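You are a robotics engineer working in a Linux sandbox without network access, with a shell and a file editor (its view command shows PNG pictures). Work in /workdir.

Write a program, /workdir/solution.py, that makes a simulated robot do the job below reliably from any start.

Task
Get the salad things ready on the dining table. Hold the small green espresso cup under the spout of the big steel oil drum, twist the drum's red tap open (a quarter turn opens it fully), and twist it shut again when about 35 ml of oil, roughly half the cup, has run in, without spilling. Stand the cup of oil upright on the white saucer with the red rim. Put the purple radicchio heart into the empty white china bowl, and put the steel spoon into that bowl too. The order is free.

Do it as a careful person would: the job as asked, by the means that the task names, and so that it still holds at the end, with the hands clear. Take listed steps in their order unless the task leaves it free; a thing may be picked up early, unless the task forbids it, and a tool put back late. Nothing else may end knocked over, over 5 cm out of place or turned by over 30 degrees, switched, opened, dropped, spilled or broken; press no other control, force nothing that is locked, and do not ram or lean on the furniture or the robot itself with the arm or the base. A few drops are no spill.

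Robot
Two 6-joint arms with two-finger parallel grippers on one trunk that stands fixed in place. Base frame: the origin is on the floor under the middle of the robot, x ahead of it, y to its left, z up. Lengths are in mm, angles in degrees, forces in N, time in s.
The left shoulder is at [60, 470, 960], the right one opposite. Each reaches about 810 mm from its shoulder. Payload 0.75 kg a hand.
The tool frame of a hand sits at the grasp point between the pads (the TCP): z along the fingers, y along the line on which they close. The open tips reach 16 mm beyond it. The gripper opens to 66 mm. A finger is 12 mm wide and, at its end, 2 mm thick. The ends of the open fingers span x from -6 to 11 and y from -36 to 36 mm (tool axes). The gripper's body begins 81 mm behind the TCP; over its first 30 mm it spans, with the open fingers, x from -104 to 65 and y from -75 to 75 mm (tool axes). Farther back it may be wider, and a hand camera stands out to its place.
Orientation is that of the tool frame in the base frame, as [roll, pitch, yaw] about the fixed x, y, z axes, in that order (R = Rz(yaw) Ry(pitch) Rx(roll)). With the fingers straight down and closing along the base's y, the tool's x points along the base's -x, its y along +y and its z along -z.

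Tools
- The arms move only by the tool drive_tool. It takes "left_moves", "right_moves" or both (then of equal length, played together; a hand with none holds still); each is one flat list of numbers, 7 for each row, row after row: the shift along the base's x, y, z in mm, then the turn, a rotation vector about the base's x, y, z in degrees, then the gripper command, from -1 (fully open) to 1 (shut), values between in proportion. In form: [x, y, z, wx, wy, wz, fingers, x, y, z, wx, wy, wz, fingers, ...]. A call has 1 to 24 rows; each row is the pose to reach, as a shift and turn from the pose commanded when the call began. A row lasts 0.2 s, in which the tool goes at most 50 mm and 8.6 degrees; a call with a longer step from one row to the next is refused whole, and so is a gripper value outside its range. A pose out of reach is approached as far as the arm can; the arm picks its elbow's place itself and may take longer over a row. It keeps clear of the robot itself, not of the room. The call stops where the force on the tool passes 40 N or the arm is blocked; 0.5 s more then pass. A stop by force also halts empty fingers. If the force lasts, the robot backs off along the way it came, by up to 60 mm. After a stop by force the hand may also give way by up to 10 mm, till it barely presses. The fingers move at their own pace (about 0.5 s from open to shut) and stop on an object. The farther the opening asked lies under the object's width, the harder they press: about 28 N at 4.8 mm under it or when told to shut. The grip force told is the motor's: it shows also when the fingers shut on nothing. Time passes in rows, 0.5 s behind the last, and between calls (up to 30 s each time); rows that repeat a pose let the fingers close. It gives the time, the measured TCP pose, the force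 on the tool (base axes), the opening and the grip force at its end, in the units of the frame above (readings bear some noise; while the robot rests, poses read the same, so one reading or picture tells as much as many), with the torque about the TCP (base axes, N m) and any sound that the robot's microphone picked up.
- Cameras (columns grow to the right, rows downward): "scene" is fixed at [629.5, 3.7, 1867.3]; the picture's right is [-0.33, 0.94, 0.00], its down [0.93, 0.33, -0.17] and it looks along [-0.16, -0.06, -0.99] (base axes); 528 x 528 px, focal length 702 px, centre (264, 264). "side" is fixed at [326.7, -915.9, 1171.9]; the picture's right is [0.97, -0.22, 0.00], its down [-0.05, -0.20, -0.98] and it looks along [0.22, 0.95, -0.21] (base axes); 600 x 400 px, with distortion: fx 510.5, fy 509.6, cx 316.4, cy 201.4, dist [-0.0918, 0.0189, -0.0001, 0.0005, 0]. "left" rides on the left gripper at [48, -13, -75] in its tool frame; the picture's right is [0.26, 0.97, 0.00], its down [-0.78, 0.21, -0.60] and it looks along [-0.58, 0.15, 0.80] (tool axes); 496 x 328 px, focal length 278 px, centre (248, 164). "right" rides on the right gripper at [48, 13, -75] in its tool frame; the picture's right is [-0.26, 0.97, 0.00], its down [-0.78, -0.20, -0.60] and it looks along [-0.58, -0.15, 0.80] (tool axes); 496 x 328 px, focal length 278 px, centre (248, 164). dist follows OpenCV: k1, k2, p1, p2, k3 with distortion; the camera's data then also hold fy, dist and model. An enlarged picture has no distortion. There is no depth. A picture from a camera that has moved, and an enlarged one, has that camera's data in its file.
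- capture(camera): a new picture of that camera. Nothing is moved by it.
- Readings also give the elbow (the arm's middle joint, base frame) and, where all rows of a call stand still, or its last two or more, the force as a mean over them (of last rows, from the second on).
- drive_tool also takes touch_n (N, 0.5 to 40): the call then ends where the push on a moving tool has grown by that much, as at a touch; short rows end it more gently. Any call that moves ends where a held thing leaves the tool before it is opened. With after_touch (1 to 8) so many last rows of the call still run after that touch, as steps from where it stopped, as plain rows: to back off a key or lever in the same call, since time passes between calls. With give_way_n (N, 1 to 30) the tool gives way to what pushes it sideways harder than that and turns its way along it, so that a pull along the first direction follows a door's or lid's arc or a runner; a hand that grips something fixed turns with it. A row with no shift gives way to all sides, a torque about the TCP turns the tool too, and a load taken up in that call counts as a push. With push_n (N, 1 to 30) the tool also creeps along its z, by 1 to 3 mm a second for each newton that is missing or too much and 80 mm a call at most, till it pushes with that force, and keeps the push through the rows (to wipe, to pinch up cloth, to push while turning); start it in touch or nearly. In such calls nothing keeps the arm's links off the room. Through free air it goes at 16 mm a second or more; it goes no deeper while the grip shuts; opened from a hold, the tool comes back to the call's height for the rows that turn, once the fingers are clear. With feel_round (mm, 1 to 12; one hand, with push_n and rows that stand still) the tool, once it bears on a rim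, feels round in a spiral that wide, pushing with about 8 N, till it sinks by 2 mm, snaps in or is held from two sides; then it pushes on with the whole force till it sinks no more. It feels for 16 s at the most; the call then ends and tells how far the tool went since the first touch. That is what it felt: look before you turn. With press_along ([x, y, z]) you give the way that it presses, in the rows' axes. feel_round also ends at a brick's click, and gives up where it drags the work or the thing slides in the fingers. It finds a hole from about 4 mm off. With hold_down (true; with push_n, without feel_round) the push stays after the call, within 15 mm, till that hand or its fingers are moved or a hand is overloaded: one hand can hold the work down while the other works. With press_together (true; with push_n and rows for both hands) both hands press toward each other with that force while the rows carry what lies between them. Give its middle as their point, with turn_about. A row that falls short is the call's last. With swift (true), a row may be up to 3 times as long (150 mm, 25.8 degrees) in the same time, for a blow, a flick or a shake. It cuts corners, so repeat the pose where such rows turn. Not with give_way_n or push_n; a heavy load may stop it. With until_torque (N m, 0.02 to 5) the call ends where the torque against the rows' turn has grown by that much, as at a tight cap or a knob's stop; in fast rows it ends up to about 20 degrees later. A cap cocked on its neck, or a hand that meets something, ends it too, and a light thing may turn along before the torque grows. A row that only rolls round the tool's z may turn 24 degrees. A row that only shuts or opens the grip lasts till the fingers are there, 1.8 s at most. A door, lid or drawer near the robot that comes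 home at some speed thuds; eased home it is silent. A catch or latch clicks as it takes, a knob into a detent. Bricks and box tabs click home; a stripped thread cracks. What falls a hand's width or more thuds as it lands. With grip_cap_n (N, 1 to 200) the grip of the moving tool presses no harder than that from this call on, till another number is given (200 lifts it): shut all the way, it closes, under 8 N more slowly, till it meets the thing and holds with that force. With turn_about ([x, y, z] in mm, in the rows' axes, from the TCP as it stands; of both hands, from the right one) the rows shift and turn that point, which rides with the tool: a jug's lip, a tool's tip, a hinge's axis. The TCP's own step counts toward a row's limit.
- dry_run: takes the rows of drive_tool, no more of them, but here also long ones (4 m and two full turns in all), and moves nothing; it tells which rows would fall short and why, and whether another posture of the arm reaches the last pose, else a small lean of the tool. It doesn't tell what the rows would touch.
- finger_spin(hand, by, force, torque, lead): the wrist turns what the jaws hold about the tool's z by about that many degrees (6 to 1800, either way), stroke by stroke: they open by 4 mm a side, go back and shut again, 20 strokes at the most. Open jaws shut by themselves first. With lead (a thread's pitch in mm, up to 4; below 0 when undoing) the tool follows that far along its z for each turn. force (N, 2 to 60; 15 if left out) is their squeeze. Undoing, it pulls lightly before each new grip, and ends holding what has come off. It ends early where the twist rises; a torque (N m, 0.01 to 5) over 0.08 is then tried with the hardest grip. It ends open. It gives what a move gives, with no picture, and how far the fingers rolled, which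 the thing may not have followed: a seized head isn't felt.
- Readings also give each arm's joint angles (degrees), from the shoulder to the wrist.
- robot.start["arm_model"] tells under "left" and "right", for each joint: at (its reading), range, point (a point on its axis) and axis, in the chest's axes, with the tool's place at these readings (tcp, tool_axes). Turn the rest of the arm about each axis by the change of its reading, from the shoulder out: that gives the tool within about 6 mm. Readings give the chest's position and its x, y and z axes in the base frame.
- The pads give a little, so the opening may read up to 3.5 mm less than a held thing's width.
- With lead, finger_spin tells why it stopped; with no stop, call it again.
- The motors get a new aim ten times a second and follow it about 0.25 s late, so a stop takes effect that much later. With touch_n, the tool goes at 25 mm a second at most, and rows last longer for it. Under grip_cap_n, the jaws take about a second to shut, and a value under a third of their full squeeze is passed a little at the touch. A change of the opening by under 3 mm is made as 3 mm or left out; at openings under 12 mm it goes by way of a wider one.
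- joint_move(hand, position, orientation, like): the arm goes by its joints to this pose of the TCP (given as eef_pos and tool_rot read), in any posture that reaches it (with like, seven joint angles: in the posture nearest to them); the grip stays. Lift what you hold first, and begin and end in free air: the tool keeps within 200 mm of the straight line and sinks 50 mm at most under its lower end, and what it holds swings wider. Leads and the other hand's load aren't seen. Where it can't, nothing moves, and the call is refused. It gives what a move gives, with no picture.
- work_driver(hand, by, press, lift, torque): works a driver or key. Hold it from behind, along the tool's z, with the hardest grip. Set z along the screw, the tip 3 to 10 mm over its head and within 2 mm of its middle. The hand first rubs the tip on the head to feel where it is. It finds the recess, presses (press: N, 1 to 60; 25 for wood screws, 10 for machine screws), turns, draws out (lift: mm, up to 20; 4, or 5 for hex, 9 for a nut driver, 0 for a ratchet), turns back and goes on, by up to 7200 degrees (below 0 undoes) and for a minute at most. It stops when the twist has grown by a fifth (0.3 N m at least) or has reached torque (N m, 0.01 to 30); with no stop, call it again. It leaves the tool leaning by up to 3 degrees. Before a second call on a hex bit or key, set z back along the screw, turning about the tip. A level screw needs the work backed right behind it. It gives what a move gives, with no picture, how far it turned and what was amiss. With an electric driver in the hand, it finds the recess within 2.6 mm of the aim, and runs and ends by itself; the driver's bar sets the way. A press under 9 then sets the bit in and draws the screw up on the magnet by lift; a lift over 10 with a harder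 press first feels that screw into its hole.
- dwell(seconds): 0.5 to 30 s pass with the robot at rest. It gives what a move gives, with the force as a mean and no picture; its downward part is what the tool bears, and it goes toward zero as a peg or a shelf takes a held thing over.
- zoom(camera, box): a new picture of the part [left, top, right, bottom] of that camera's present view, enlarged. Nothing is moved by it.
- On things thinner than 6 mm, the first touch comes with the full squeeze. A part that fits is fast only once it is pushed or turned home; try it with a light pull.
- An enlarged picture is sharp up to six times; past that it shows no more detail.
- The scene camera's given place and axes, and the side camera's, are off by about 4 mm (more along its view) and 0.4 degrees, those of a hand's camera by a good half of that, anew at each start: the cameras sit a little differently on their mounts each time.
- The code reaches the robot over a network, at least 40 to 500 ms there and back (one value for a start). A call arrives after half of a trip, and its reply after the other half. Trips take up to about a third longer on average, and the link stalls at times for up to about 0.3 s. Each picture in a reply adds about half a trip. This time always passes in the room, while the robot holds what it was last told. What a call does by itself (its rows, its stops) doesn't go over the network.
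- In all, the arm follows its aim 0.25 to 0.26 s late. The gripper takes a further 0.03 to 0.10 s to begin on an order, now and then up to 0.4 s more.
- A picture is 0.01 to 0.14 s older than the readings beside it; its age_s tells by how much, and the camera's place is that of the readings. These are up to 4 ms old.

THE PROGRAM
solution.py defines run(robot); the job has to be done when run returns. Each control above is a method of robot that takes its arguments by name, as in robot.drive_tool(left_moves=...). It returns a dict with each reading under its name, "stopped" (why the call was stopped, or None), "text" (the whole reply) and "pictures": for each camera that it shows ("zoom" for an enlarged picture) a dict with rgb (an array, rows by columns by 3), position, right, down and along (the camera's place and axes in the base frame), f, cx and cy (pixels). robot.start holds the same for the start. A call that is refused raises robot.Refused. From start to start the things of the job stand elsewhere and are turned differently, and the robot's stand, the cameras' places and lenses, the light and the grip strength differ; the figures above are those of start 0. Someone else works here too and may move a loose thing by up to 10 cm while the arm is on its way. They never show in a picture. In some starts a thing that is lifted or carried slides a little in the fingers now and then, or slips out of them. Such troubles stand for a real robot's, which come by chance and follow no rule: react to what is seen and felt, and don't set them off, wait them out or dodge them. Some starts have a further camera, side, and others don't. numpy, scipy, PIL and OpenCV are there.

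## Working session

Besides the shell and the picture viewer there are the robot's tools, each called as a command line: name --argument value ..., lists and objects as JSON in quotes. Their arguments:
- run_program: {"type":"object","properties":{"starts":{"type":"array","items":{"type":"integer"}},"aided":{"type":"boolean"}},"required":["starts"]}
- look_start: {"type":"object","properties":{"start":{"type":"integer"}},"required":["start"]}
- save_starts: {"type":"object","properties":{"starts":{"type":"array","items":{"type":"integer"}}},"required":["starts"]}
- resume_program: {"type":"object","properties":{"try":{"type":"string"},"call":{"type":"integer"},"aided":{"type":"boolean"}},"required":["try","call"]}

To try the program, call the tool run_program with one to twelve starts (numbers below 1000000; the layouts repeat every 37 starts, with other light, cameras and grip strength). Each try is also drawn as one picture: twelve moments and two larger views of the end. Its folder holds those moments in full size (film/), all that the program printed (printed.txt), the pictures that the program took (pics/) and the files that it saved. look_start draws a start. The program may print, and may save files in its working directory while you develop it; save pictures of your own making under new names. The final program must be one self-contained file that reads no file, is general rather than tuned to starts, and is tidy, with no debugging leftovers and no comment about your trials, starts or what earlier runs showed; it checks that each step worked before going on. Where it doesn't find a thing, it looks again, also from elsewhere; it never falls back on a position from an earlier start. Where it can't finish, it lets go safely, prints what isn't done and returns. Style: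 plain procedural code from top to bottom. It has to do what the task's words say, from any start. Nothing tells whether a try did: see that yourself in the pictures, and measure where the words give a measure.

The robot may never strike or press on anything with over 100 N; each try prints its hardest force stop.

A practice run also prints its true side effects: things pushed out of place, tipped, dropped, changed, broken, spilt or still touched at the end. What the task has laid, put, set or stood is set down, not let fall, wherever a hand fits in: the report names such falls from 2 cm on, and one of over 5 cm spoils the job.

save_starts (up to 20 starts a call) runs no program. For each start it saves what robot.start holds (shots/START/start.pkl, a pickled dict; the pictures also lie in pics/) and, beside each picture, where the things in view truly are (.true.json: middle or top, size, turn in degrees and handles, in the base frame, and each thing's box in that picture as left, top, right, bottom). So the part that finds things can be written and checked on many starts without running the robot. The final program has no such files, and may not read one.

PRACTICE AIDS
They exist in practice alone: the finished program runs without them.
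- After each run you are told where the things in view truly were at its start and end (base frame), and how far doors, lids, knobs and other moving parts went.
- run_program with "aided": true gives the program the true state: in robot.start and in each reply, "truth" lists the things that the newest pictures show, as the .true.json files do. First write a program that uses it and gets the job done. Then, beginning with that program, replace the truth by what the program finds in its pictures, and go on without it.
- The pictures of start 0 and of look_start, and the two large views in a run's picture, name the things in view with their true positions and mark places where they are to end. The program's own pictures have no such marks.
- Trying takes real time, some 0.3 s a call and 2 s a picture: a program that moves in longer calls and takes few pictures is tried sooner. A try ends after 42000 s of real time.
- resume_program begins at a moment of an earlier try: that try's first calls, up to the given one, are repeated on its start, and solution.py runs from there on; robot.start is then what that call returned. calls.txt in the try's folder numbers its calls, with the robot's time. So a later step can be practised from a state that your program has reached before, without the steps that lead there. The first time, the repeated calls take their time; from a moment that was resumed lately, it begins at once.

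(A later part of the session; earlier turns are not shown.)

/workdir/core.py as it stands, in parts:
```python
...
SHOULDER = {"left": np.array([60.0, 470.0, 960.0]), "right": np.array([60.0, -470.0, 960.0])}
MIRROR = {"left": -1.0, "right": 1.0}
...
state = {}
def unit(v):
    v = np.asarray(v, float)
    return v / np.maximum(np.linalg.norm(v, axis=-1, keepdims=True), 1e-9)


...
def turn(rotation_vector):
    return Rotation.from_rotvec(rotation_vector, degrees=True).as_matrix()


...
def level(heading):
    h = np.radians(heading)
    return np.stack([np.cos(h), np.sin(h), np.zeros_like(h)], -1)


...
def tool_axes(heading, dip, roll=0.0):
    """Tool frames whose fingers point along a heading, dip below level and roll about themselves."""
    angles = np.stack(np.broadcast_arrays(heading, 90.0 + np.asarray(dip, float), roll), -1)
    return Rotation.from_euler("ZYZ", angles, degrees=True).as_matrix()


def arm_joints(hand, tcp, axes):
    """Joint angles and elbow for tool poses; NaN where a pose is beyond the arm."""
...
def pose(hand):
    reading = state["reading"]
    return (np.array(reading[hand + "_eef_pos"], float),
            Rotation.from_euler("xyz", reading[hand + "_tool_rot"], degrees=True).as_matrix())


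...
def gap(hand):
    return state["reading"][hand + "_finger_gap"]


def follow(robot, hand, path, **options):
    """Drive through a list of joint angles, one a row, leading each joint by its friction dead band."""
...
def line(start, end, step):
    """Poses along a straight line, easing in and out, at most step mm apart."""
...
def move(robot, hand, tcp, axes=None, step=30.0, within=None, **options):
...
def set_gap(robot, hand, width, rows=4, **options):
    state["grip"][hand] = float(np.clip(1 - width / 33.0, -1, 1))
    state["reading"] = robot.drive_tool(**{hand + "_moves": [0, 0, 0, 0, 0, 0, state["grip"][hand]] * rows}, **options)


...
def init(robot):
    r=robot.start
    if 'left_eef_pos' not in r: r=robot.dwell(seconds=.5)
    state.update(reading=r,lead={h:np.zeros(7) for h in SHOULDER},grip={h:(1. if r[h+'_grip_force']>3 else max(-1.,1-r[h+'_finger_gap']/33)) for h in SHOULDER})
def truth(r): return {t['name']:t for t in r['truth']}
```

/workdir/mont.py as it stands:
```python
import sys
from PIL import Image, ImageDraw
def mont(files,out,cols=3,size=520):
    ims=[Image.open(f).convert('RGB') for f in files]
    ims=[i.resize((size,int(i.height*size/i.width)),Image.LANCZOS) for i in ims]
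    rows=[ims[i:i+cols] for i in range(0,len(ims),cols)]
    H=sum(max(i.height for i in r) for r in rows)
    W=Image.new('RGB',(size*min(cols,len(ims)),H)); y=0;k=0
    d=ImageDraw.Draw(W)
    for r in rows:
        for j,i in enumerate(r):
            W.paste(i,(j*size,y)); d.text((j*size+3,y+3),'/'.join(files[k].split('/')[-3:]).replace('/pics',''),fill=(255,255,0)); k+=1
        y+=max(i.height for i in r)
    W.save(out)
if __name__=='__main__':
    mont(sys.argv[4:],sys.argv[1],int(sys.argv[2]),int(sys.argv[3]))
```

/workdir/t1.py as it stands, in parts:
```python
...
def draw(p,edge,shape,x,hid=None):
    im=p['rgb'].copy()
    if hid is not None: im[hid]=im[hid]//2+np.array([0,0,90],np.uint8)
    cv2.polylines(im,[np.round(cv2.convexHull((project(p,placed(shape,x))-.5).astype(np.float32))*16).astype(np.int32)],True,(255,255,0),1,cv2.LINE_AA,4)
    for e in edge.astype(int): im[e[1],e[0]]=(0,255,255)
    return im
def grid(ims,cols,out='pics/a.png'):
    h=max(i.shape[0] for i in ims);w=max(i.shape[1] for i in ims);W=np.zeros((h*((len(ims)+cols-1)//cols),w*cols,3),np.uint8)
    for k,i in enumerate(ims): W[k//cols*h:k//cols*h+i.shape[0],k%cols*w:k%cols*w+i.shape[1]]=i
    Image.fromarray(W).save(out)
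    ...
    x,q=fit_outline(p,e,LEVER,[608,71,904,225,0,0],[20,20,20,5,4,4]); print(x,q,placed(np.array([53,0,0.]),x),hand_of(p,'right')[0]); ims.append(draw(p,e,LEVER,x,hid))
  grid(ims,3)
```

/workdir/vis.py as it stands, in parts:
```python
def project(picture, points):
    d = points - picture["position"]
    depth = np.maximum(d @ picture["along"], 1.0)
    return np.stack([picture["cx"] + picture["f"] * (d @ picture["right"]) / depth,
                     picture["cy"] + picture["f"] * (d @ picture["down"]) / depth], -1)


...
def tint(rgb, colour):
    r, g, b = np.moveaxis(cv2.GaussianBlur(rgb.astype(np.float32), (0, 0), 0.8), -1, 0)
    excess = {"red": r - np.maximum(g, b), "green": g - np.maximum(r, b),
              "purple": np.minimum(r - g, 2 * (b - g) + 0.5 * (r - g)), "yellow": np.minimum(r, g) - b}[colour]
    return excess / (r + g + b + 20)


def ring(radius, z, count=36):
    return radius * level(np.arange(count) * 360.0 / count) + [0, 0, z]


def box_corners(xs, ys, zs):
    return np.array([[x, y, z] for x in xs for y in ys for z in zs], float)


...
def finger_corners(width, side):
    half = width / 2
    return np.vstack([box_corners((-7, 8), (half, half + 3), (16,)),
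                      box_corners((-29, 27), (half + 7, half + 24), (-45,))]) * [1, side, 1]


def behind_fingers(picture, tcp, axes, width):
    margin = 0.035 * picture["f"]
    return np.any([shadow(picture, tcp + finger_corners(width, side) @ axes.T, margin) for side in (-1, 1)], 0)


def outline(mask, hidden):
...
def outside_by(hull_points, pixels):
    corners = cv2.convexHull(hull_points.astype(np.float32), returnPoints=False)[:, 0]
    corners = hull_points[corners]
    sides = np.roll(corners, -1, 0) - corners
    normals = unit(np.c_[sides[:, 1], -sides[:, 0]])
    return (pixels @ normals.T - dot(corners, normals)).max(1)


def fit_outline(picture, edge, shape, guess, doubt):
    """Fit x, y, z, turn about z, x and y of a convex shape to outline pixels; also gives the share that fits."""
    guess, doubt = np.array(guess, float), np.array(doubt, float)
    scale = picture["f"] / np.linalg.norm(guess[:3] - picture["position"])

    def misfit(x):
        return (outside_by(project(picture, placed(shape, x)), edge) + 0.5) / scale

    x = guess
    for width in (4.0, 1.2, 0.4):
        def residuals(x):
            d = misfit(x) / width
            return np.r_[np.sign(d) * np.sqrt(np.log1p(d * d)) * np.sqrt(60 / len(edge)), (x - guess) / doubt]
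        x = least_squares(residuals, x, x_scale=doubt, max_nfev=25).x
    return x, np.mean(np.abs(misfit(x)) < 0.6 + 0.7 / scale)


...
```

View /workdir/pics/a.png

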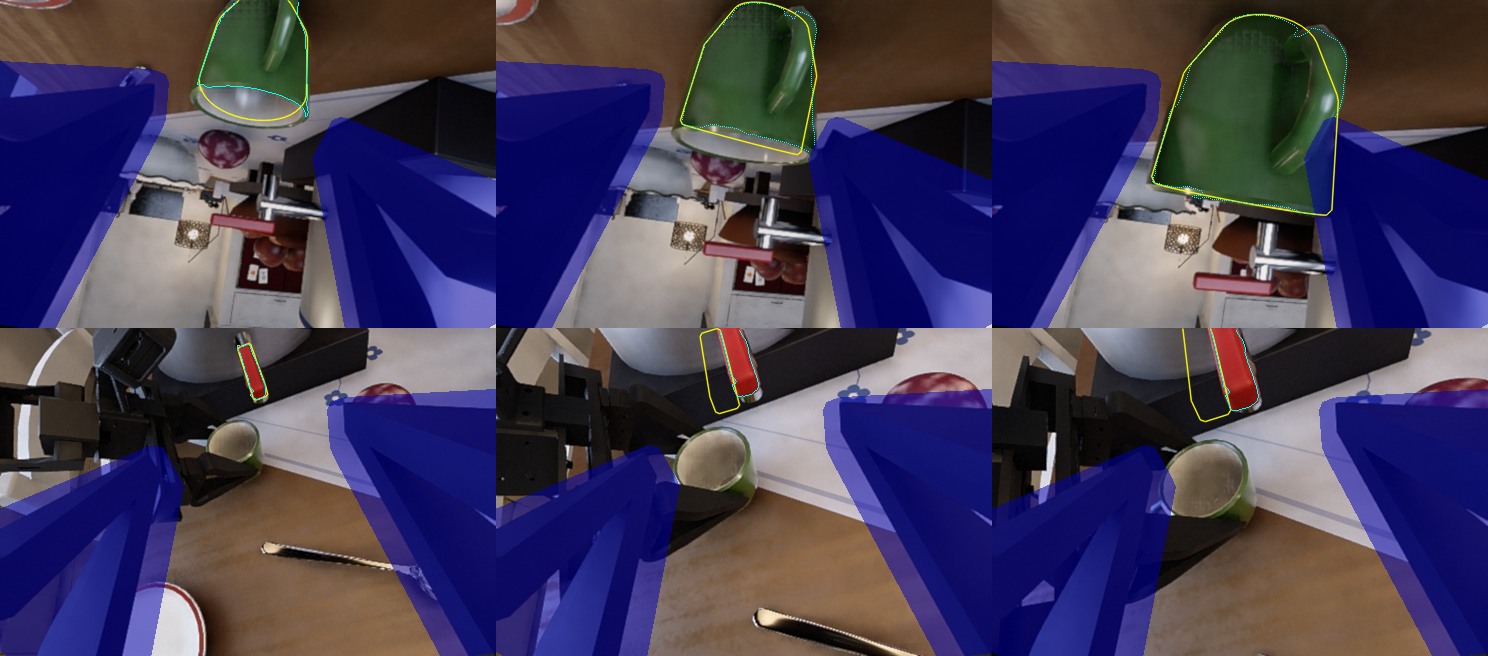

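```bash
cd /workdir; python3 - <<'E'
s=open('vis.py').read()
i=s.index('def fit_outline')
s=s[:i]+'''def fit_outline(picture, edge, parts, guess, doubt):
    """Fit x, y, z and the turns about z, x, y of convex parts to outline pixels; also gives the share that fits."""
    guess, doubt = np.array(guess, float), np.array(doubt, float)
    scale = picture["f"] / np.linalg.norm(guess[:3] - picture["position"])

    def misfit(x):
        d = np.array([outside_by(project(picture, placed(part, x)), edge) + 0.5 for part in parts])
        return d[np.abs(d).argmin(0), np.arange(len(edge))] / scale

    def centring(x):
        return np.r_[(project(picture, placed(parts[0], x)).mean(0) - edge.mean(0)) / scale, (x - guess) / doubt]

    def residuals(x, width):
        d = misfit(x) / width
        return np.r_[np.sign(d) * np.sqrt(np.log1p(d * d) * 60 / len(edge)), (x - guess) / doubt]

    fits = []
    for x in (guess, least_squares(centring, guess, x_scale=doubt).x):
        for width in (5.0, 1.5, 0.5):
            result = least_squares(residuals, x, x_scale=doubt, max_nfev=20, args=(width,))
            x = result.x
        fits.append(result)
    x = min(fits, key=lambda result: result.cost).x
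    return x, np.mean(np.abs(misfit(x)) < 0.7 + 0.7 / scale)


def placed(shape, x):
    return shape @ (turn([x[4], x[5], 0]) @ turn([0, 0, x[3]])).T + x[:3]


def look_at(robot, camera, centre, radius):
    """An enlarged picture of a ball of space."""
    view = dict(robot.start["pictures"][camera]) if "pictures" in robot.start and camera in robot.start["pictures"] else VIEWS[camera]
    if camera in SHOULDER:
        view = dict(view, **hand_camera(camera))
    rows, columns = view["rgb"].shape[:2]
    reach = max(view["f"] * radius / np.linalg.norm(centre - view["position"]), rows / 12)
    reach = min(reach * 1.1, rows / 2)
    u, v = np.clip(project(view, centre), reach, [columns - reach, rows - reach])
    box = [int(u - reach), int(v - reach), int(u + reach), int(v + reach)]
    return robot.zoom(camera=camera, box=box)["pictures"]["zoom"]


def hand_camera(hand):
    tcp, axes = pose(hand)
    side = -MIRROR[hand]
    along = unit([-0.576, 0.156 * side, 0.802])
    right = unit(np.cross([0, 0, 1], along) * -side * side)
    return {"position": tcp + axes @ [48, -13 * side, -75], "along": axes @ along, "right": axes @ right,
            "down": axes @ np.cross(along, right)}


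def biggest(m):
    n,l,st,_=cv2.connectedComponentsWithStats(m.astype(np.uint8)); return l==1+np.argmax(st[1:,4])


CUP = [np.vstack([ring(r, z) for z, r in ((0, 16.5), (15.6, 24.3), (33, 26.2), (50.5, 27.4), (52, 26.3))]), ring(26.3, 51)]
LEVER = [np.vstack([box_corners((-6 + a, 53 - a), (b - 6, 6 - b), (c - 6, 6 - c))
                    for a, b, c in ((0, 1.5, 1.5), (1.5, 0, 1.5), (1.5, 1.5, 0))])]
'''
open('vis.py','w').write(s)
s=open('t1.py').read()
s=s.replace("    cv2.polylines(im,[np.round(cv2.convexHull((project(p,placed(shape,x))","    for part in shape: cv2.polylines(im,[np.round(cv2.convexHull((project(p,placed(part,x))").replace("  grid(ims,3)","  grid(ims,3); state['reading']=dict(left_eef_pos=[265.3, 118.4, 1113.1],left_tool_rot=[179.4, -0.3, 180.0],right_eef_pos=[304.5, -181.9, 1127.9],right_tool_rot=[-179.7, -0.3, -180.0]); np.set_printoptions(precision=3); print(hand_camera('left'),hand_camera('right'))")
open('t1.py','w').write(s)
E
python3 t1.py
cat > e4.py <<'E'
VIEWS={}
def see_lever(robot,guess,rad=50):
    p=look_at(robot,'right',placed(np.array([23,0,0.]),np.array(guess)),rad); hid=behind_fingers(p,*pose('right'),gap('right'))
    e=outline(biggest((tint(p['rgb'],'red')>.25)&~hid),hid)
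    x,q=fit_outline(p,e,LEVER,guess,[10,10,10,8,4,4]); print('lever',x,q,placed(np.array([45,0,0.]),x)); return x
def run(robot):
    init(robot); state['grip']['left']=1.
    VIEWS['right']=robot.capture(camera='right')['pictures']['right']
    piv=np.array([608.5,71,904]); u=level(225.); v=level(135.)
    Rr=pose('right')[1]
    move(robot,'left',pose('left')[0]*[1,1,0]+[0,0,833],within=1.5,step=5)
    move(robot,'left',np.array([610,76,832.5]),within=1.5,step=6)
    r=robot.capture(camera='left'); print(truth(r)['espresso cup'])
    set_gap(robot,'right',40)
    move(robot,'right',piv+u*75+[0,0,35],Rr,within=2); x=see_lever(robot,[*piv,225,0,0],65)
    move(robot,'right',x[:3]+u*48+[0,0,25],Rr,within=2); x=see_lever(robot,x)
    P=placed(np.array([48,0,0.]),x)
    move(robot,'right',P,Rr,within=2,step=10); x=see_lever(robot,x)
    P=placed(np.array([48,0,0.]),x)
    move(robot,'right',P,Rr,within=1.5,step=10); x=see_lever(robot,x)
    robot.capture(camera='right'); r=robot.capture(camera='side'); print(truth(r)['oil tap'])
    for k in range(14):
        follow(robot,'right',arm_joints('right',*line(pose('right'),(pose('right')[0]-v*0.01,Rr),10))[0][:1]) if 0 else None
        state['reading']=robot.drive_tool(right_moves=[*(-v*(10 if k<2 else 4)),0,0,0,state['grip']['right']])
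        rr=state['reading']; now=truth(rr).get('oil tap',{}).get('now')
        print(rr['clock'],'v',(pose('right')[0]-P)@v,'F',rr['right_force'],'now',now,truth(rr).get('espresso cup'),[k for k in rr if 'sound' in k or 'heard' in k])
        look_at(robot,'right',x[:3]+[0,0,-60],45)
        if now and now>28: break
    for k in range(6):
        rr=robot.dwell(seconds=1); print(rr['clock'],truth(rr).get('oil tap',{}).get('now')); look_at(robot,'right',x[:3]+[0,0,-60],45)
    print(rr['text'])
    robot.capture(camera='left')
    d=(P+v*30-pose('right')[0])
    rr=state['reading']=robot.drive_tool(right_moves=[float(a) for i in (1,2,3) for a in (*(d*i/3),0,0,0,state['grip']['right'])])
    print(rr['clock'],'v',(pose('right')[0]-P)@v,'F',rr['right_force'],truth(rr).get('oil tap'))
    for k in range(3):
        rr=state['reading']=robot.drive_tool(right_moves=[*(v*6),0,0,0,state['grip']['right']])
        print(rr['clock'],'v',(pose('right')[0]-P)@v,'F',rr['right_force'],truth(rr).get('oil tap')['now']); look_at(robot,'right',x[:3]+[0,0,-60],45)
E
cat core.py vis.py e4.py > solution.py; tail -4 runs/006_start1/calls.txt
```

```text
[468.7 127.9 791.5  -0.1  -0.7   2.7] 0.8962264150943396 [434.9 154.1 872.5] 0.15167713165283203
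[469.7 129.1 789.2  -0.1   3.6   5.4] 0.7025862068965517 [451.2 140.9 848.9] 0.205460786819458
[466.8 132.9 793.7   0.    0.8   0.5] 0.7545787545787546 [467.9 127.5 828.3] 0.22242450714111328
[627.1  72.3 925.  225.9   2.2  -4. ] 0.9140625 [590.4  34.3 921. ] [487.  -47.7 991.4]
[625.9  75.4 914.1 224.6   1.5   1.5] 0.9530201342281879 [588.1  38.2 914.1] [537.    0.4 927.6]
[623.7  73.8 914.7 224.6   1.5   0.5] 0.9441340782122905 [586.   36.6 914.1] [556.3  18.2 911.6]
{'position': array([ 217.693,  104.615, 1188.21 ]), 'along': array([ 0.572,  0.164, -0.804]), 'right': array([-0.261,  0.965,  0.011]), 'down': array([0.778, 0.203, 0.595])} {'position': array([ 256.893, -168.507, 1203.081]), 'along': array([ 0.572, -0.16 , -0.804]), 'right': array([ 0.261,  0.965, -0.006]), 'down': array([ 0.777, -0.207,  0.594])}
46 70.5 s drive_tool
47 71.0 s capture
48 71.7 s capture
49 72.4 s capture
```

resume_program --try "runs/006_start1" --call 46 --aided true

```text
start 1: the program ran to its end; ended at 166 s after 78 calls; force stops 0; side effects: my cup is still touched; oil drum is still touched; picture: runs/007_start1/film.png
truly, at the start (base frame, mm): espresso cup middle [460.0, 134.0, 816.0], turned 135.0 degrees; saucer middle [354.0, 48.0, 797.0], turned 89.0 degrees; radicchio heart middle [658.0, -35.0, 816.0], turned 135.0 degrees; china bowl middle [700.0, -219.0, 829.0], turned 135.0 degrees; spoon middle [515.0, -81.0, 799.0], turned -72.0 degrees; oil tap middle [592.0, 54.0, 904.0], turned to 0.0 degrees (shut 0.0, open 90.0)
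truly, at the end (base frame, mm): espresso cup middle [612.0, 87.0, 831.0], turned 139.0 degrees; saucer middle [354.0, 48.0, 797.0], turned 89.0 degrees; radicchio heart middle [657.0, -35.0, 816.0], turned 135.0 degrees; china bowl middle [700.0, -219.0, 829.0], turned 135.0 degrees; spoon middle [515.0, -81.0, 799.0], turned -72.0 degrees; oil tap middle [593.0, 55.0, 905.0], turned to 1.9 degrees (shut 0.0, open 90.0); board game box middle [743.0, 206.0, 816.0], turned 135.0 degrees; oil drum middle [719.0, 182.0, 1032.0], turned -45.0 degrees; peach middle [905.0, -31.0, 918.0], turned 40.0 degrees; peach middle [899.0, -109.0, 915.0], turned -85.0 degrees; peach middle [973.0, 1.0, 917.0], turned 27.0 degrees; peach middle [933.0, -76.0, 968.0], turned -130.0 degrees; wooden riser middle [965.0, -74.0, 824.0], turned 135.0 degrees; terracotta bowl middle [965.0, -74.0, 902.0], turned 147.0 degrees; peach middle [964.0, -76.0, 901.0], turned -94.0 degrees; oil drum lid middle [744.0, 207.0, 1214.0], turned -45.0 degrees
truly, parts that move: oil tap turns from 0 (shut) to 90 (open) degrees: 0 at the start, 0 to 1.9 on the way, 1.9 at the end
, 826.0], 'size': [77.0, 55.0, 52.0], 'yaw': 139.0, 'tilt': 2, 'foot_top_z': [799.0, 853.0]} []
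131.0 v -5.609840038708588 F [10.9, 10.6, -2.0] now 0.0 {'name': 'espresso cup', 'centre': [607.0, 82.0, 826.0], 'size': [77.0, 55.0, 52.0], 'yaw': 139.0, 'tilt': 2, 'foot_top_z': [799.0, 854.0]} []
132.9 v -7.872581738505526 F [4.4, 4.7, -1.5] now 0.0 {'name': 'espresso cup', 'centre': [607.0, 81.0, 827.0], 'size': [77.0, 55.0, 52.0], 'yaw': 139.0, 'tilt': 1, 'foot_top_z': [800.0, 854.0]} []
134.9 v -10.559587507014406 F [-9.5, -7.4, -1.7] now 0.0 {'name': 'espresso cup', 'centre': [607.0, 81.0, 828.0], 'size': [77.0, 55.0, 52.0], 'yaw': 139.0, 'tilt': 2, 'foot_top_z': [800.0, 855.0]} []
136.9 v -10.27674479453977 F [-6.1, -3.0, -1.4] now 0.1 {'name': 'espresso cup', 'centre': [607.0, 81.0, 829.0], 'size': [77.0, 55.0, 52.0], 'yaw': 139.0, 'tilt': 2, 'foot_top_z': [801.0, 856.0]} []
138.8 v -10.91314089760768 F [-5.5, -3.4, -0.1] now 0.1 {'name': 'espresso cup', 'centre': [607.0, 80.0, 829.0], 'size': [77.0, 55.0, 52.0], 'yaw': 139.0, 'tilt': 2, 'foot_top_z': [802.0, 857.0]} []
140.7 v -11.4788263225569 F [-0.3, 1.9, -0.9] now 0.8 {'name': 'espresso cup', 'centre': [607.0, 80.0, 830.0], 'size': [77.0, 55.0, 52.0], 'yaw': 139.0, 'tilt': 2, 'foot_top_z': [802.0, 857.0]} []
143.3 1.0
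146.1 1.2
148.8 1.3
151.6 1.5
154.3 1.6
157.0 1.8
clock: 157.0
left_eef_pos: [616.6, 77.5, 843.6]
left_tool_rot: [-179.8, 48.0, 146.5]
left_force: [1.4, -1.3, -3.2]
left_mean force: [1.81, -1.08, -2.87]
left_ft_torque: [0.08, 0.01, -0.02]
left_finger_gap: 51.8
left_grip_force: 15.4
left_joint angles: [35.6, 48.8, 0.0, 67.9, -5.4, 15.4, 6.6]
left_elbow: [276.0, 316.0, 1112.8]
right_eef_pos: [594.6, 29.7, 914.1]
right_tool_rot: [-179.7, -69.4, 42.5]
right_force: [-1.2, 0.2, -0.5]
right_mean force: [-0.7, 0.73, -0.13]
right_ft_torque: [-0.09, 0.08, 0.07]
right_finger_gap: 39.8
right_grip_force: 1.2
right_joint angles: [43.1, 50.7, 0.0, 62.9, -174.1, 3.1, -5.7]
right_elbow: [256.9, -285.9, 1104.0]
chest position: [0.0, -0.1, 960.0]
chest axes: [[1.0, 0.0, 0.0], [0.0, 1.0, 0.0], [0.0, 0.0, 1.0]]
159.9 v -10.771719541370386 F [-1.5, -11.0, 6.5] {'name': 'oil tap', 'centre': [593.0, 55.0, 904.0], 'handles': [[586.0, 46.0, 904.0]], 'moves': 'turns', 'axis': [0.0, 0.0, 1.0], 'pivot': [609.0, 72.0, 902.0], 'now': 1.9, 'shut_open': [0.0, 90.0]}
161.2 v -9.56963801335327 F [2.4, -10.2, 6.0] 1.9
163.2 v -7.872581738505507 F [1.3, -14.0, 8.0] 1.9
165.1 v -8.084713772861473 F [-0.4, -18.5, 9.4] 1.9
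```

```bash
cd /workdir; R=runs/007_start1; head -42 $R/printed.txt | cut -c1-165; ls $R/pics/*.png | xargs -n1 basename | tr '\n' ' '; python3 mont.py pics/a.png 3 496 $(ls $R/pics/*zoom.png | sed -n '1,2p;4p;18p') $(ls $R/pics/*left.png | tail -2)  $(ls $R/pics/*right.png | tail -1) $(ls $R/pics/*side.png | tail -1)
```

```text
t=72.9 move left err [-0.4 -0.2 -4.3] [-0.   0.1  0.3] F [7.8, -6.7, -3.5] q [ 39.3  42.3   0.   83.4 -26.6   9.2  30.5]
t=74.5 move left err [-2.3  0.4 -4.5] [ 0.3  0.4 -0.3] F [10.0, -11.5, -5.8] q [ 39.2  42.    0.   83.7 -23.2   9.3  26.6]
t=76.1 move left err [-2.5  2.  -4.4] [0.7 0.8 0.1] F [-0.9, 2.3, -4.0] q [ 39.3  41.9   0.   83.7 -23.5  10.1  27.2]
t=77.7 move left err [ 0.5  0.1 -0.6] [-0.5 -0.2  0. ] F [3.8, -3.6, -5.0] q [ 39.1  41.9   0.   83.6 -24.2   8.7  27.8]
t=81.5 move left err [-2.6  0.  -4.2] [ 0.7  0.4 -0.3] F [-18.9, 12.8, 6.9] q [36.2 49.5  0.  68.8 -5.4 15.7  6.7]
t=83.0 move left err [-0.3 -1.  -1.6] [ 0.1 -0.4 -0.1] F [3.3, -0.9, -5.3] q [36.2 49.5  0.  68.8 -6.3 14.8  7.8]
t=84.5 move left err [-1.5 -0.4 -2.3] [-0.1  0.4  0.1] F [0.1, -1.1, -6.6] q [36.1 49.4  0.  68.8 -4.9 15.4  7. ]
t=86.0 move left err [0.8 0.3 0.3] [ 0.7 -0.4 -0.7] F [-1.5, 1.4, -5.0] q [36.  49.4  0.  68.4 -5.1 15.7  5.6]
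{'name': 'espresso cup', 'centre': [602.0, 79.0, 821.0], 'size': [77.0, 55.0, 52.0], 'yaw': 138.0, 'tilt': 2, 'foot_top_z': [795.0, 848.0]}
t=90.5 move right err [-0.7  2.2  4.5] [ 0.5 -0.2  0.2] F [0.7, 0.9, -8.6] q [  46.4   41.1    0.    76.1 -143.6    9.7  -33.5]
t=91.8 move right err [ 0.5 -0.9  2. ] [-0.3 -0.3 -0. ] F [4.3, 0.7, 0.2] q [  46.2   41.1    0.    76.4 -141.6    9.6  -36.1]
t=93.2 move right err [-0.5  0.6  2.7] [0.4 0.1 0. ] F [4.1, 3.2, 4.0] q [  46.3   41.1    0.    76.4 -143.6    9.6  -33.4]
t=94.6 move right err [ 1.1 -1.4  0.8] [ 0.2 -0.1 -0. ] F [-0.3, -2.4, 4.8] q [  46.    41.2    0.    76.6 -144.8    9.8  -32.5]
lever [624.3  70.8 919.8 225.    6.4  -4.8] 0.9305555555555556 [592.7  39.3 913.6]
t=97.0 move right err [-0.6  0.7 -0.4] [-0.5 -0.8  0.5] F [-8.8, -5.5, 9.5] q [ 45.   48.5   0.   61.6 -97.6   4.7 -81.5]
lever [621.7  59.7 913.2 222.8   8.6  -7.9] 0.8333333333333334 [589.2  29.8 904.1]
t=100.4 move right err [ 2.4 -0.3  9.1] [ 1.3  0.2 -0.7] F [3.2, -0.8, 7.1] q [  44.4   49.9    0.    65.7 -145.1    7.8  -31.7]
t=102.0 move right err [ 1.7 -2.5  5.3] [ 0.9 -0.3 -0.8] F [6.3, -0.7, 9.9] q [  44.4   49.9    0.    66.6 -147.5    8.8  -29.8]
t=103.4 move right err [ 2.5 -0.7  4.4] [ 0.1 -0.2  0.3] F [-11.6, -10.1, 12.7] q [  44.2   50.2    0.    65.7 -149.7    7.3  -28.7]
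t=104.8 move right err [ 1.4 -2.4 -0.6] [-0.1 -0.3 -0.3] F [6.1, -0.7, 10.7] q [  44.4   50.4    0.    66.5 -148.4    8.4  -29.8]
lever [621.5  71.6 918.8 222.8   8.2  -3.3] 0.6005154639175257 [588.6  41.5 912.6]
t=107.5 move right err [  6.4 -11.6 -11.5] [-2.1  0.  -0.1] F [-18.4, -20.5, 18.8] q [  44.3   51.5    0.    63.6 -129.6    6.1  -49.9]
t=109.3 move right err [ 7.8 -4.2  2.1] [-0.2 -0.1 -1.2] F [-3.2, -15.0, 5.4] q [  45.    51.6    0.    61.5 -118.3    6.6  -59.5]
t=110.9 move right err [ 4.6 -3.7  1.3] [ 1.2  0.3 -0.7] F [22.1, 0.2, -5.9] q [  44.9   51.3    0.    62.7 -133.3    6.8  -43.5]
t=112.3 move right err [ 4.1 -4.6  0.9] [-0.2 -0.1 -0.6] F [17.9, -4.0, -5.5] q [  45.    51.1    0.    62.8 -126.8    6.6  -51.1]
lever [622.4  67.3 916.6 223.    8.1  -3.3] 0.9502617801047121 [589.7  37.1 910.4]
{'name': 'oil tap', 'centre': [592.0, 56.0, 904.0], 'handles': [[584.0, 48.0, 904.0]], 'moves': 'turns', 'axis': [0.0, 0.0, 1.0], 'pivot': [609.0, 73.0, 902.0], 'now
115.6 v -5.326997326233955 F [10.4, -3.0, -3.1] now 0.0 {'name': 'espresso cup', 'centre': [608.0, 86.0, 825.0], 'size': [77.0, 55.0, 52.0], 'yaw': 138.0, 'tilt': 3,
117.6 v -4.1956264763354625 F [6.7, -1.7, -0.8] now 0.0 {'name': 'espresso cup', 'centre': [608.0, 85.0, 825.0], 'size': [77.0, 55.0, 52.0], 'yaw': 138.0, 'tilt': 3,
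119.4 v -3.7006517295048775 F [10.9, -0.1, -3.3] now 0.0 {'name': 'espresso cup', 'centre': [608.0, 85.0, 825.0], 'size': [77.0, 55.0, 52.0], 'yaw': 138.0, 'tilt': 3
121.4 v -3.347098338911669 F [10.1, 1.2, -2.8] now 0.0 {'name': 'espresso cup', 'centre': [608.0, 85.0, 825.0], 'size': [77.0, 55.0, 52.0], 'yaw': 138.0, 'tilt': 3, 
123.3 v -2.4985702014877496 F [17.4, 5.8, -5.1] now 0.0 {'name': 'espresso cup', 'centre': [607.0, 84.0, 825.0], 'size': [77.0, 55.0, 52.0], 'yaw': 138.0, 'tilt': 3,
125.3 v -2.0035954546572294 F [13.3, 6.2, -3.6] now 0.0 {'name': 'espresso cup', 'centre': [607.0, 83.0, 825.0], 'size': [77.0, 55.0, 52.0], 'yaw': 138.0, 'tilt': 3,
127.2 v -2.145016810894536 F [12.4, 7.4, -1.9] now 0.0 {'name': 'espresso cup', 'centre': [607.0, 83.0, 825.0], 'size': [77.0, 55.0, 52.0], 'yaw': 139.0, 'tilt': 2, 
129.2 v -3.417809017030274 F [11.8, 8.8, -1.9] now 0.0 {'name': 'espresso cup', 'centre': [607.0, 82.0, 826.0], 'size': [77.0, 55.0, 52.0], 'yaw': 139.0, 'tilt': 2, 
131.0 v -5.609840038708588 F [10.9, 10.6, -2.0] now 0.0 {'name': 'espresso cup', 'centre': [607.0, 82.0, 826.0], 'size': [77.0, 55.0, 52.0], 'yaw': 139.0, 'tilt': 2,
132.9 v -7.872581738505526 F [4.4, 4.7, -1.5] now 0.0 {'name': 'espresso cup', 'centre': [607.0, 81.0, 827.0], 'size': [77.0, 55.0, 52.0], 'yaw': 139.0, 'tilt': 1, '
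134.9 v -10.559587507014406 F [-9.5, -7.4, -1.7] now 0.0 {'name': 'espresso cup', 'centre': [607.0, 81.0, 828.0], 'size': [77.0, 55.0, 52.0], 'yaw': 139.0, 'tilt': 2
136.9 v -10.27674479453977 F [-6.1, -3.0, -1.4] now 0.1 {'name': 'espresso cup', 'centre': [607.0, 81.0, 829.0], 'size': [77.0, 55.0, 52.0], 'yaw': 139.0, 'tilt': 2,
138.8 v -10.91314089760768 F [-5.5, -3.4, -0.1] now 0.1 {'name': 'espresso cup', 'centre': [607.0, 80.0, 829.0], 'size': [77.0, 55.0, 52.0], 'yaw': 139.0, 'tilt': 2,
140.7 v -11.4788263225569 F [-0.3, 1.9, -0.9] now 0.8 {'name': 'espresso cup', 'centre': [607.0, 80.0, 830.0], 'size': [77.0, 55.0, 52.0], 'yaw': 139.0, 'tilt': 2, '
143.3 1.0
059_right.png 070_left.png 078_zoom.png 080_zoom.png 086_zoom.png 092_zoom.png 093_right.png 095_side.png 097_zoom.png 099_zoom.png 101_zoom.png 104_zoom.png 106_zoom.png 108_zoom.png 111_zoom.png 113_zoom.png 115_zoom.png 117_zoom.png 120_zoom.png 122_zoom.png 124_zoom.png 126_zoom.png 129_zoom.png 131_zoom.png 133_zoom.png 136_zoom.png 138_zoom.png 140_zoom.png 141_left.png 145_zoom.png 147_zoom.png 149_zoom.png 
```

View /workdir/pics/a.png

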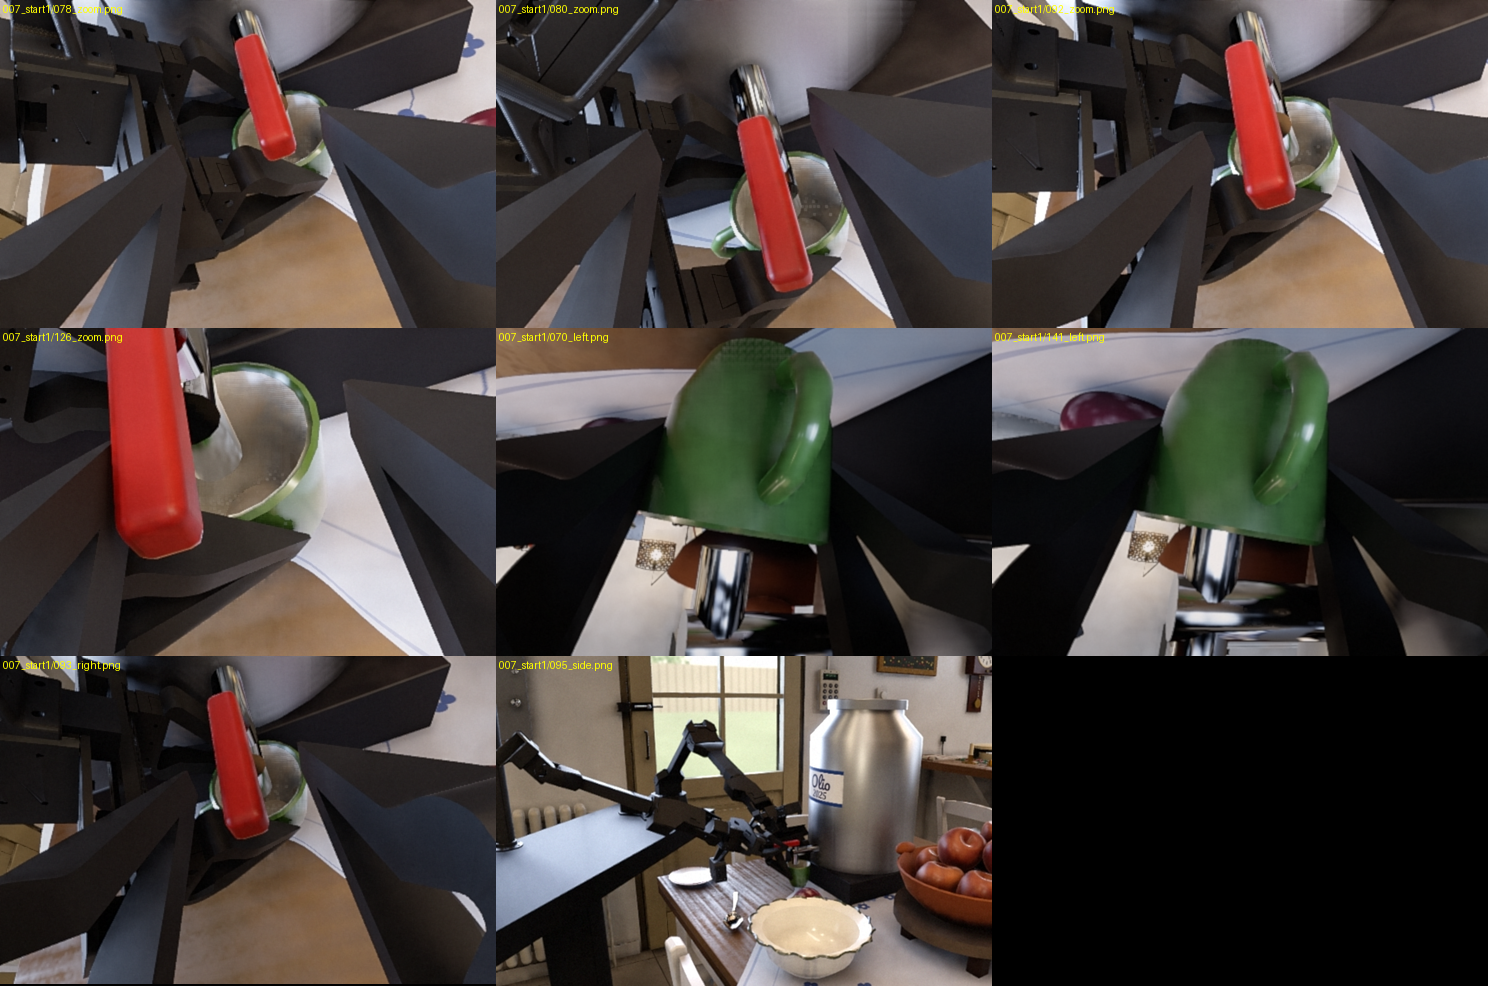

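```bash
cd /workdir
cat > geo.py <<'E'


def hand_boxes(width):
    """The hand as boxes in its tool frame: x range, y range, z range."""
    half = width / 2
    boxes = [((-35, 32), (-74, 74), (-96, -88)), ((-22, 22), (-74, 74), (-90, -66)),
             ((44, 65), (-25, 25), (-94, -72)), ((22, 48), (-14, 14), (-92, -80)),
             ((-107, -57), (-23, 23), (-135, -95)), ((-60, -25), (-14, 14), (-135, -112)),
             ((-30, 28), (-35, 35), (-220, -96))]
    for xs, near, far, zs in (((-8, 8), 0, 3, (8, 16)), ((-13, 13), 1, 8, (-6, 8)), ((-20, 19), 3, 15, (-24, -6)),
                              ((-29, 27), 6, 24, (-48, -24)), ((-24, 24), 7, 25, (-66, -48))):
        boxes += [(xs, (half + near, half + far), zs), (xs, (-half - far, -half - near), zs)]
    return np.array(boxes, float)


def hand_points(width):
    points = [box_corners(*(np.linspace(a, b, int((b - a) / 32) + 2) for a, b in box)) for box in hand_boxes(width)[:7]]
    for side in (-1, 1):
        corners = finger_corners(width, side)
        points += [corners[:4] + t * (corners[4:] - corners[:4]) for t in (0, 0.15, 0.3, 0.5, 0.75, 1)]
    return np.vstack(points)


def box_distance(points, box):
    box = np.asarray(box, float)
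    d = np.abs(points - box.mean(1)) - np.diff(box)[:, 0] / 2
    return np.linalg.norm(np.maximum(d, 0), axis=-1) + np.minimum(d.max(-1), 0)


def post_distance(points, centre, radius, top):
    out, over = np.hypot(points[..., 0] - centre[0], points[..., 1] - centre[1]) - radius, points[..., 2] - top
    return np.hypot(np.maximum(out, 0), np.maximum(over, 0)) + np.minimum(np.maximum(out, over), 0)


def spread(points, tcp, axes):
    return tcp[..., None, :] + points @ np.swapaxes(axes, -1, -2)


def room_distance(points, tap):
    """Distance to the drum, its block, the fruit bowl and the chair backs; measured from the tap (x along the shut lever)."""
    p = (points - tap[:3] * [1, 1, 0]) @ turn([0, 0, tap[3]])
    return np.min([post_distance(p, (-193, 0), 132, 1230), box_distance(p, ((-330, -58), (-136, 136), (0, 841))),
                   post_distance(p, (-150, 355), 175, 1010),
                   box_distance(p, ((-380, 38), (-320, -262), (0, 892))), box_distance(p, ((322, 385), (190, 600), (0, 874)))], 0)


def tap_distance(points, tap):
    p = (points - tap[:3] * [1, 1, 0]) @ turn([0, 0, tap[3]])
    return np.min([box_distance(p, ((-65, 12), (-9, 9), (872, 898))), box_distance(p, ((-7, 7), (-7, 7), (852, 880))),
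                   box_distance(p, ((-6, 53), (-6, 6), (898, 910)))], 0)
E
cat > t2.py <<'E'
exec(open('core.py').read()); exec(open('vis.py').read()); exec(open('geo.py').read())
import itertools
u=level(225.);v=level(135.)
for piv in ([608.5,71],[679,71],[608,142]):
    tap=np.array([*piv,904,225.]); print('== tap',piv)
    # right candidates
    RC=[]
    for dh,dip,g in itertools.product((-5,0,5,10,20),(5,10,15,20,30,40),(28,)):
        R=tool_axes(45.+dh,dip+0.,180.)
        P=np.array([tap[:3]+u*uu+v*vv+[0,0,3] for uu,vv in ((50,10),(50,-8),(46,-25),(42,-33))])
        q=arm_joints('right',P,np.array([R]*4))[0]
        if np.isnan(q).any() or q[:,1].max()>68.5 or q[:,3].min()<20: continue
        RC.append((dh,dip,g,P,R,q))
    print([(c[0],c[1],c[5][1,[1,3,4,5]].round().tolist()) for c in RC if c[0] in (0,10)])
    out=[]
    for h,dip,z,back,cu in itertools.product((-55,-50,-45,-40,-35,-30),(20,25,30,35,40,45),(818,826),(4,),(0,)):
        R=tool_axes(h+0.,dip+0.); P=np.array([*piv,z+3.])-level(h+0.)*back+u*cu
        q=arm_joints('left',P,R)[0]
        if np.isnan(q).any() or q[1]>68: continue
        pts=spread(hand_points(53),P,R)
        env=room_distance(pts,tap).min(); tp=tap_distance(pts,tap).min(); tb=(pts[:,2]-790)[:-48].min()
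        for dh,dr,g,PR,RR,qr in RC:
            rp=(spread(hand_points(g),PR,np.array([RR]*4)).reshape(-1,3)-P)@R
            d=min(box_distance(rp,b).min() for b in hand_boxes(53))
            lp=(pts[None]-PR[:,None])@RR
            d=min(d,min(box_distance(lp,b).min() for b in hand_boxes(g)))
            out.append([min(d,env,tb+5),d,env,tp,tb,h,dip,z,dh,dr,q[4],q[5],qr[1,4],qr[1,5]])
    out=np.array(out); out=out[np.argsort(-out[:,0])]
    print('score d env tap table | h dip z | dh dr | L j5 j6 R j5 j6')
    for dip in (25,30,35,40): print(out[out[:,6]==dip][:3].round())
E
python3 t2.py
```

```text
== tap [608.5, 71]
[(0, 5, [53.0, 72.0, 177.0, 30.0]), (0, 10, [51.0, 71.0, 176.0, 22.0]), (0, 15, [50.0, 70.0, 175.0, 15.0]), (0, 20, [49.0, 68.0, 169.0, 7.0]), (0, 30, [49.0, 61.0, 7.0, 10.0]), (0, 40, [52.0, 49.0, 2.0, 28.0]), (10, 5, [54.0, 70.0, 150.0, 32.0]), (10, 10, [52.0, 70.0, 143.0, 26.0]), (10, 15, [51.0, 68.0, 132.0, 20.0]), (10, 20, [50.0, 66.0, 111.0, 15.0]), (10, 30, [50.0, 59.0, 48.0, 17.0]), (10, 40, [53.0, 47.0, 21.0, 32.0])]
score d env tap table | h dip z | dh dr | L j5 j6 R j5 j6
[[   5.   11.    5.   24.    3.  -30.   25.  818.    5.   40. -155.   18.   12.   29.]
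 [   5.   12.    5.   24.    3.  -30.   25.  818.   20.   15. -155.   18.  108.   29.]
 [   5.   11.    5.   24.    3.  -30.   25.  818.   20.   10. -155.   18.  119.   33.]]
[[   6.    6.    6.   18.   19.  -30.   30.  826.   20.   30. -136.   10.   57.   28.]
 [   6.    9.    6.   18.   19.  -30.   30.  826.   20.   40. -136.   10.   32.   40.]
 [   5.    5.    5.   23.   11.  -30.   30.  818.   20.   15. -139.   11.  108.   29.]]
[[  8.   8.   8.  13.  27. -35.  35. 826.  20.  40. -75.   1.  32.  40.]
 [  7.   7.   8.  13.  27. -35.  35. 826.  20.  30. -75.   1.  57.  28.]
 [  6.   6.   8.  13.  27. -35.  35. 826.  20.  20. -75.   1.  92.  26.]]
[[  6.   6.   6.  16.  27. -35.  40. 818.  20.  30.  -7.   8.  57.  28.]
 [  6.   6.   6.  16.  27. -35.  40. 818.  20.  40.  -7.   8.  32.  40.]
 [  5.   5.   6.  16.  27. -35.  40. 818.  20.  20.  -7.   8.  92.  26.]]
== tap [679, 71]
[(0, 5, [64.0, 47.0, 159.0, 18.0]), (0, 10, [63.0, 47.0, 147.0, 11.0]), (0, 15, [63.0, 44.0, 106.0, 6.0]), (0, 20, [63.0, 40.0, 41.0, 9.0])]
score d env tap table | h dip z | dh dr | L j5 j6 R j5 j6
[[   3.    3.    5.   24.    3.  -30.   25.  818.    5.   15. -144.    6.   92.   12.]
 [   3.    3.    5.   24.    3.  -30.   25.  818.    5.   10. -144.    6.  123.   15.]
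 [   3.    3.    5.   22.   11.  -30.   25.  826.    5.   10. -139.    5.  123.   15.]]
[[  2.   5.   2.  14.  19. -40.  30. 826.   0.  15.  58.  10. 106.   6.]
 [  2.   4.   2.  16.  19. -35.  30. 826.   5.  15.  30.   5.  92.  12.]
 [  2.   5.   2.  14.  19. -40.  30. 826.  -5.  20.  58.  10.  -3.   6.]]
[[  2.   4.   2.  11.  27. -40.  35. 826.   5.  15.  29.  16.  92.  12.]
 [  2.   3.   2.  11.  27. -40.  35. 826.   5.  10.  29.  16. 123.  15.]
 [  1.   1.   2.  11.  27. -40.  35. 826.   0.  20.  29.  16.  41.   9.]]
[[ -1.   0.  -1.  14.  27. -40.  40. 818.   5.  15.  18.  24.  92.  12.]
 [ -1.  -0.  -1.  14.  27. -40.  40. 818.   5.  10.  18.  24. 123.  15.]
 [ -1.  -1.  -1.  14.  27. -40.  40. 818.   0.  20.  18.  24.  41.   9.]]
== tap [608, 142]
[(0, 5, [64.0, 49.0, -168.0, 18.0]), (0, 10, [62.0, 48.0, -160.0, 11.0]), (0, 15, [62.0, 46.0, -125.0, 4.0]), (0, 20, [62.0, 42.0, -30.0, 7.0]), (10, 5, [64.0, 48.0, 150.0, 19.0]), (10, 10, [63.0, 47.0, 135.0, 14.0]), (10, 15, [62.0, 45.0, 101.0, 9.0]), (10, 20, [63.0, 41.0, 53.0, 11.0])]
score d env tap table | h dip z | dh dr | L j5 j6 R j5 j6
[[   5.    6.    5.   22.   11.  -30.   25.  826.   10.   15. -177.   23.  101.    9.]
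 [   5.    6.    5.   22.   11.  -30.   25.  826.   10.   20. -177.   23.   53.   11.]
 [   5.    6.    5.   22.   11.  -30.   25.  826.   10.   10. -177.   23.  135.   14.]]
[[  2.   4.   2.  16.  19. -35.  30. 826.   5.  20. 161.  15.  25.   7.]
 [  2.   3.   2.  16.  19. -35.  30. 826.  10.  10. 161.  15. 135.  14.]
 [  2.   4.   2.  16.  19. -35.  30. 826.   5.  15. 161.  15. 132.   4.]]
[[  2.   4.   2.  11.  27. -40.  35. 826.   5.  15. 117.  11. 132.   4.]
 [  2.   4.   2.  11.  27. -40.  35. 826.  10.   5. 117.  11. 150.  19.]
 [  2.   7.   2.  11.  27. -40.  35. 826.  10.  15. 117.  11. 101.   9.]]
[[ -1.   0.  -1.  14.  27. -40.  40. 818.   5.  15.  78.   9. 132.   4.]
 [ -1.   1.  -1.  14.  27. -40.  40. 818.   5.  20.  78.   9.  25.   7.]
 [ -1.   2.  -1.  14.  27. -40.  40. 818.  10.   5.  78.   9. 150.  19.]]
```

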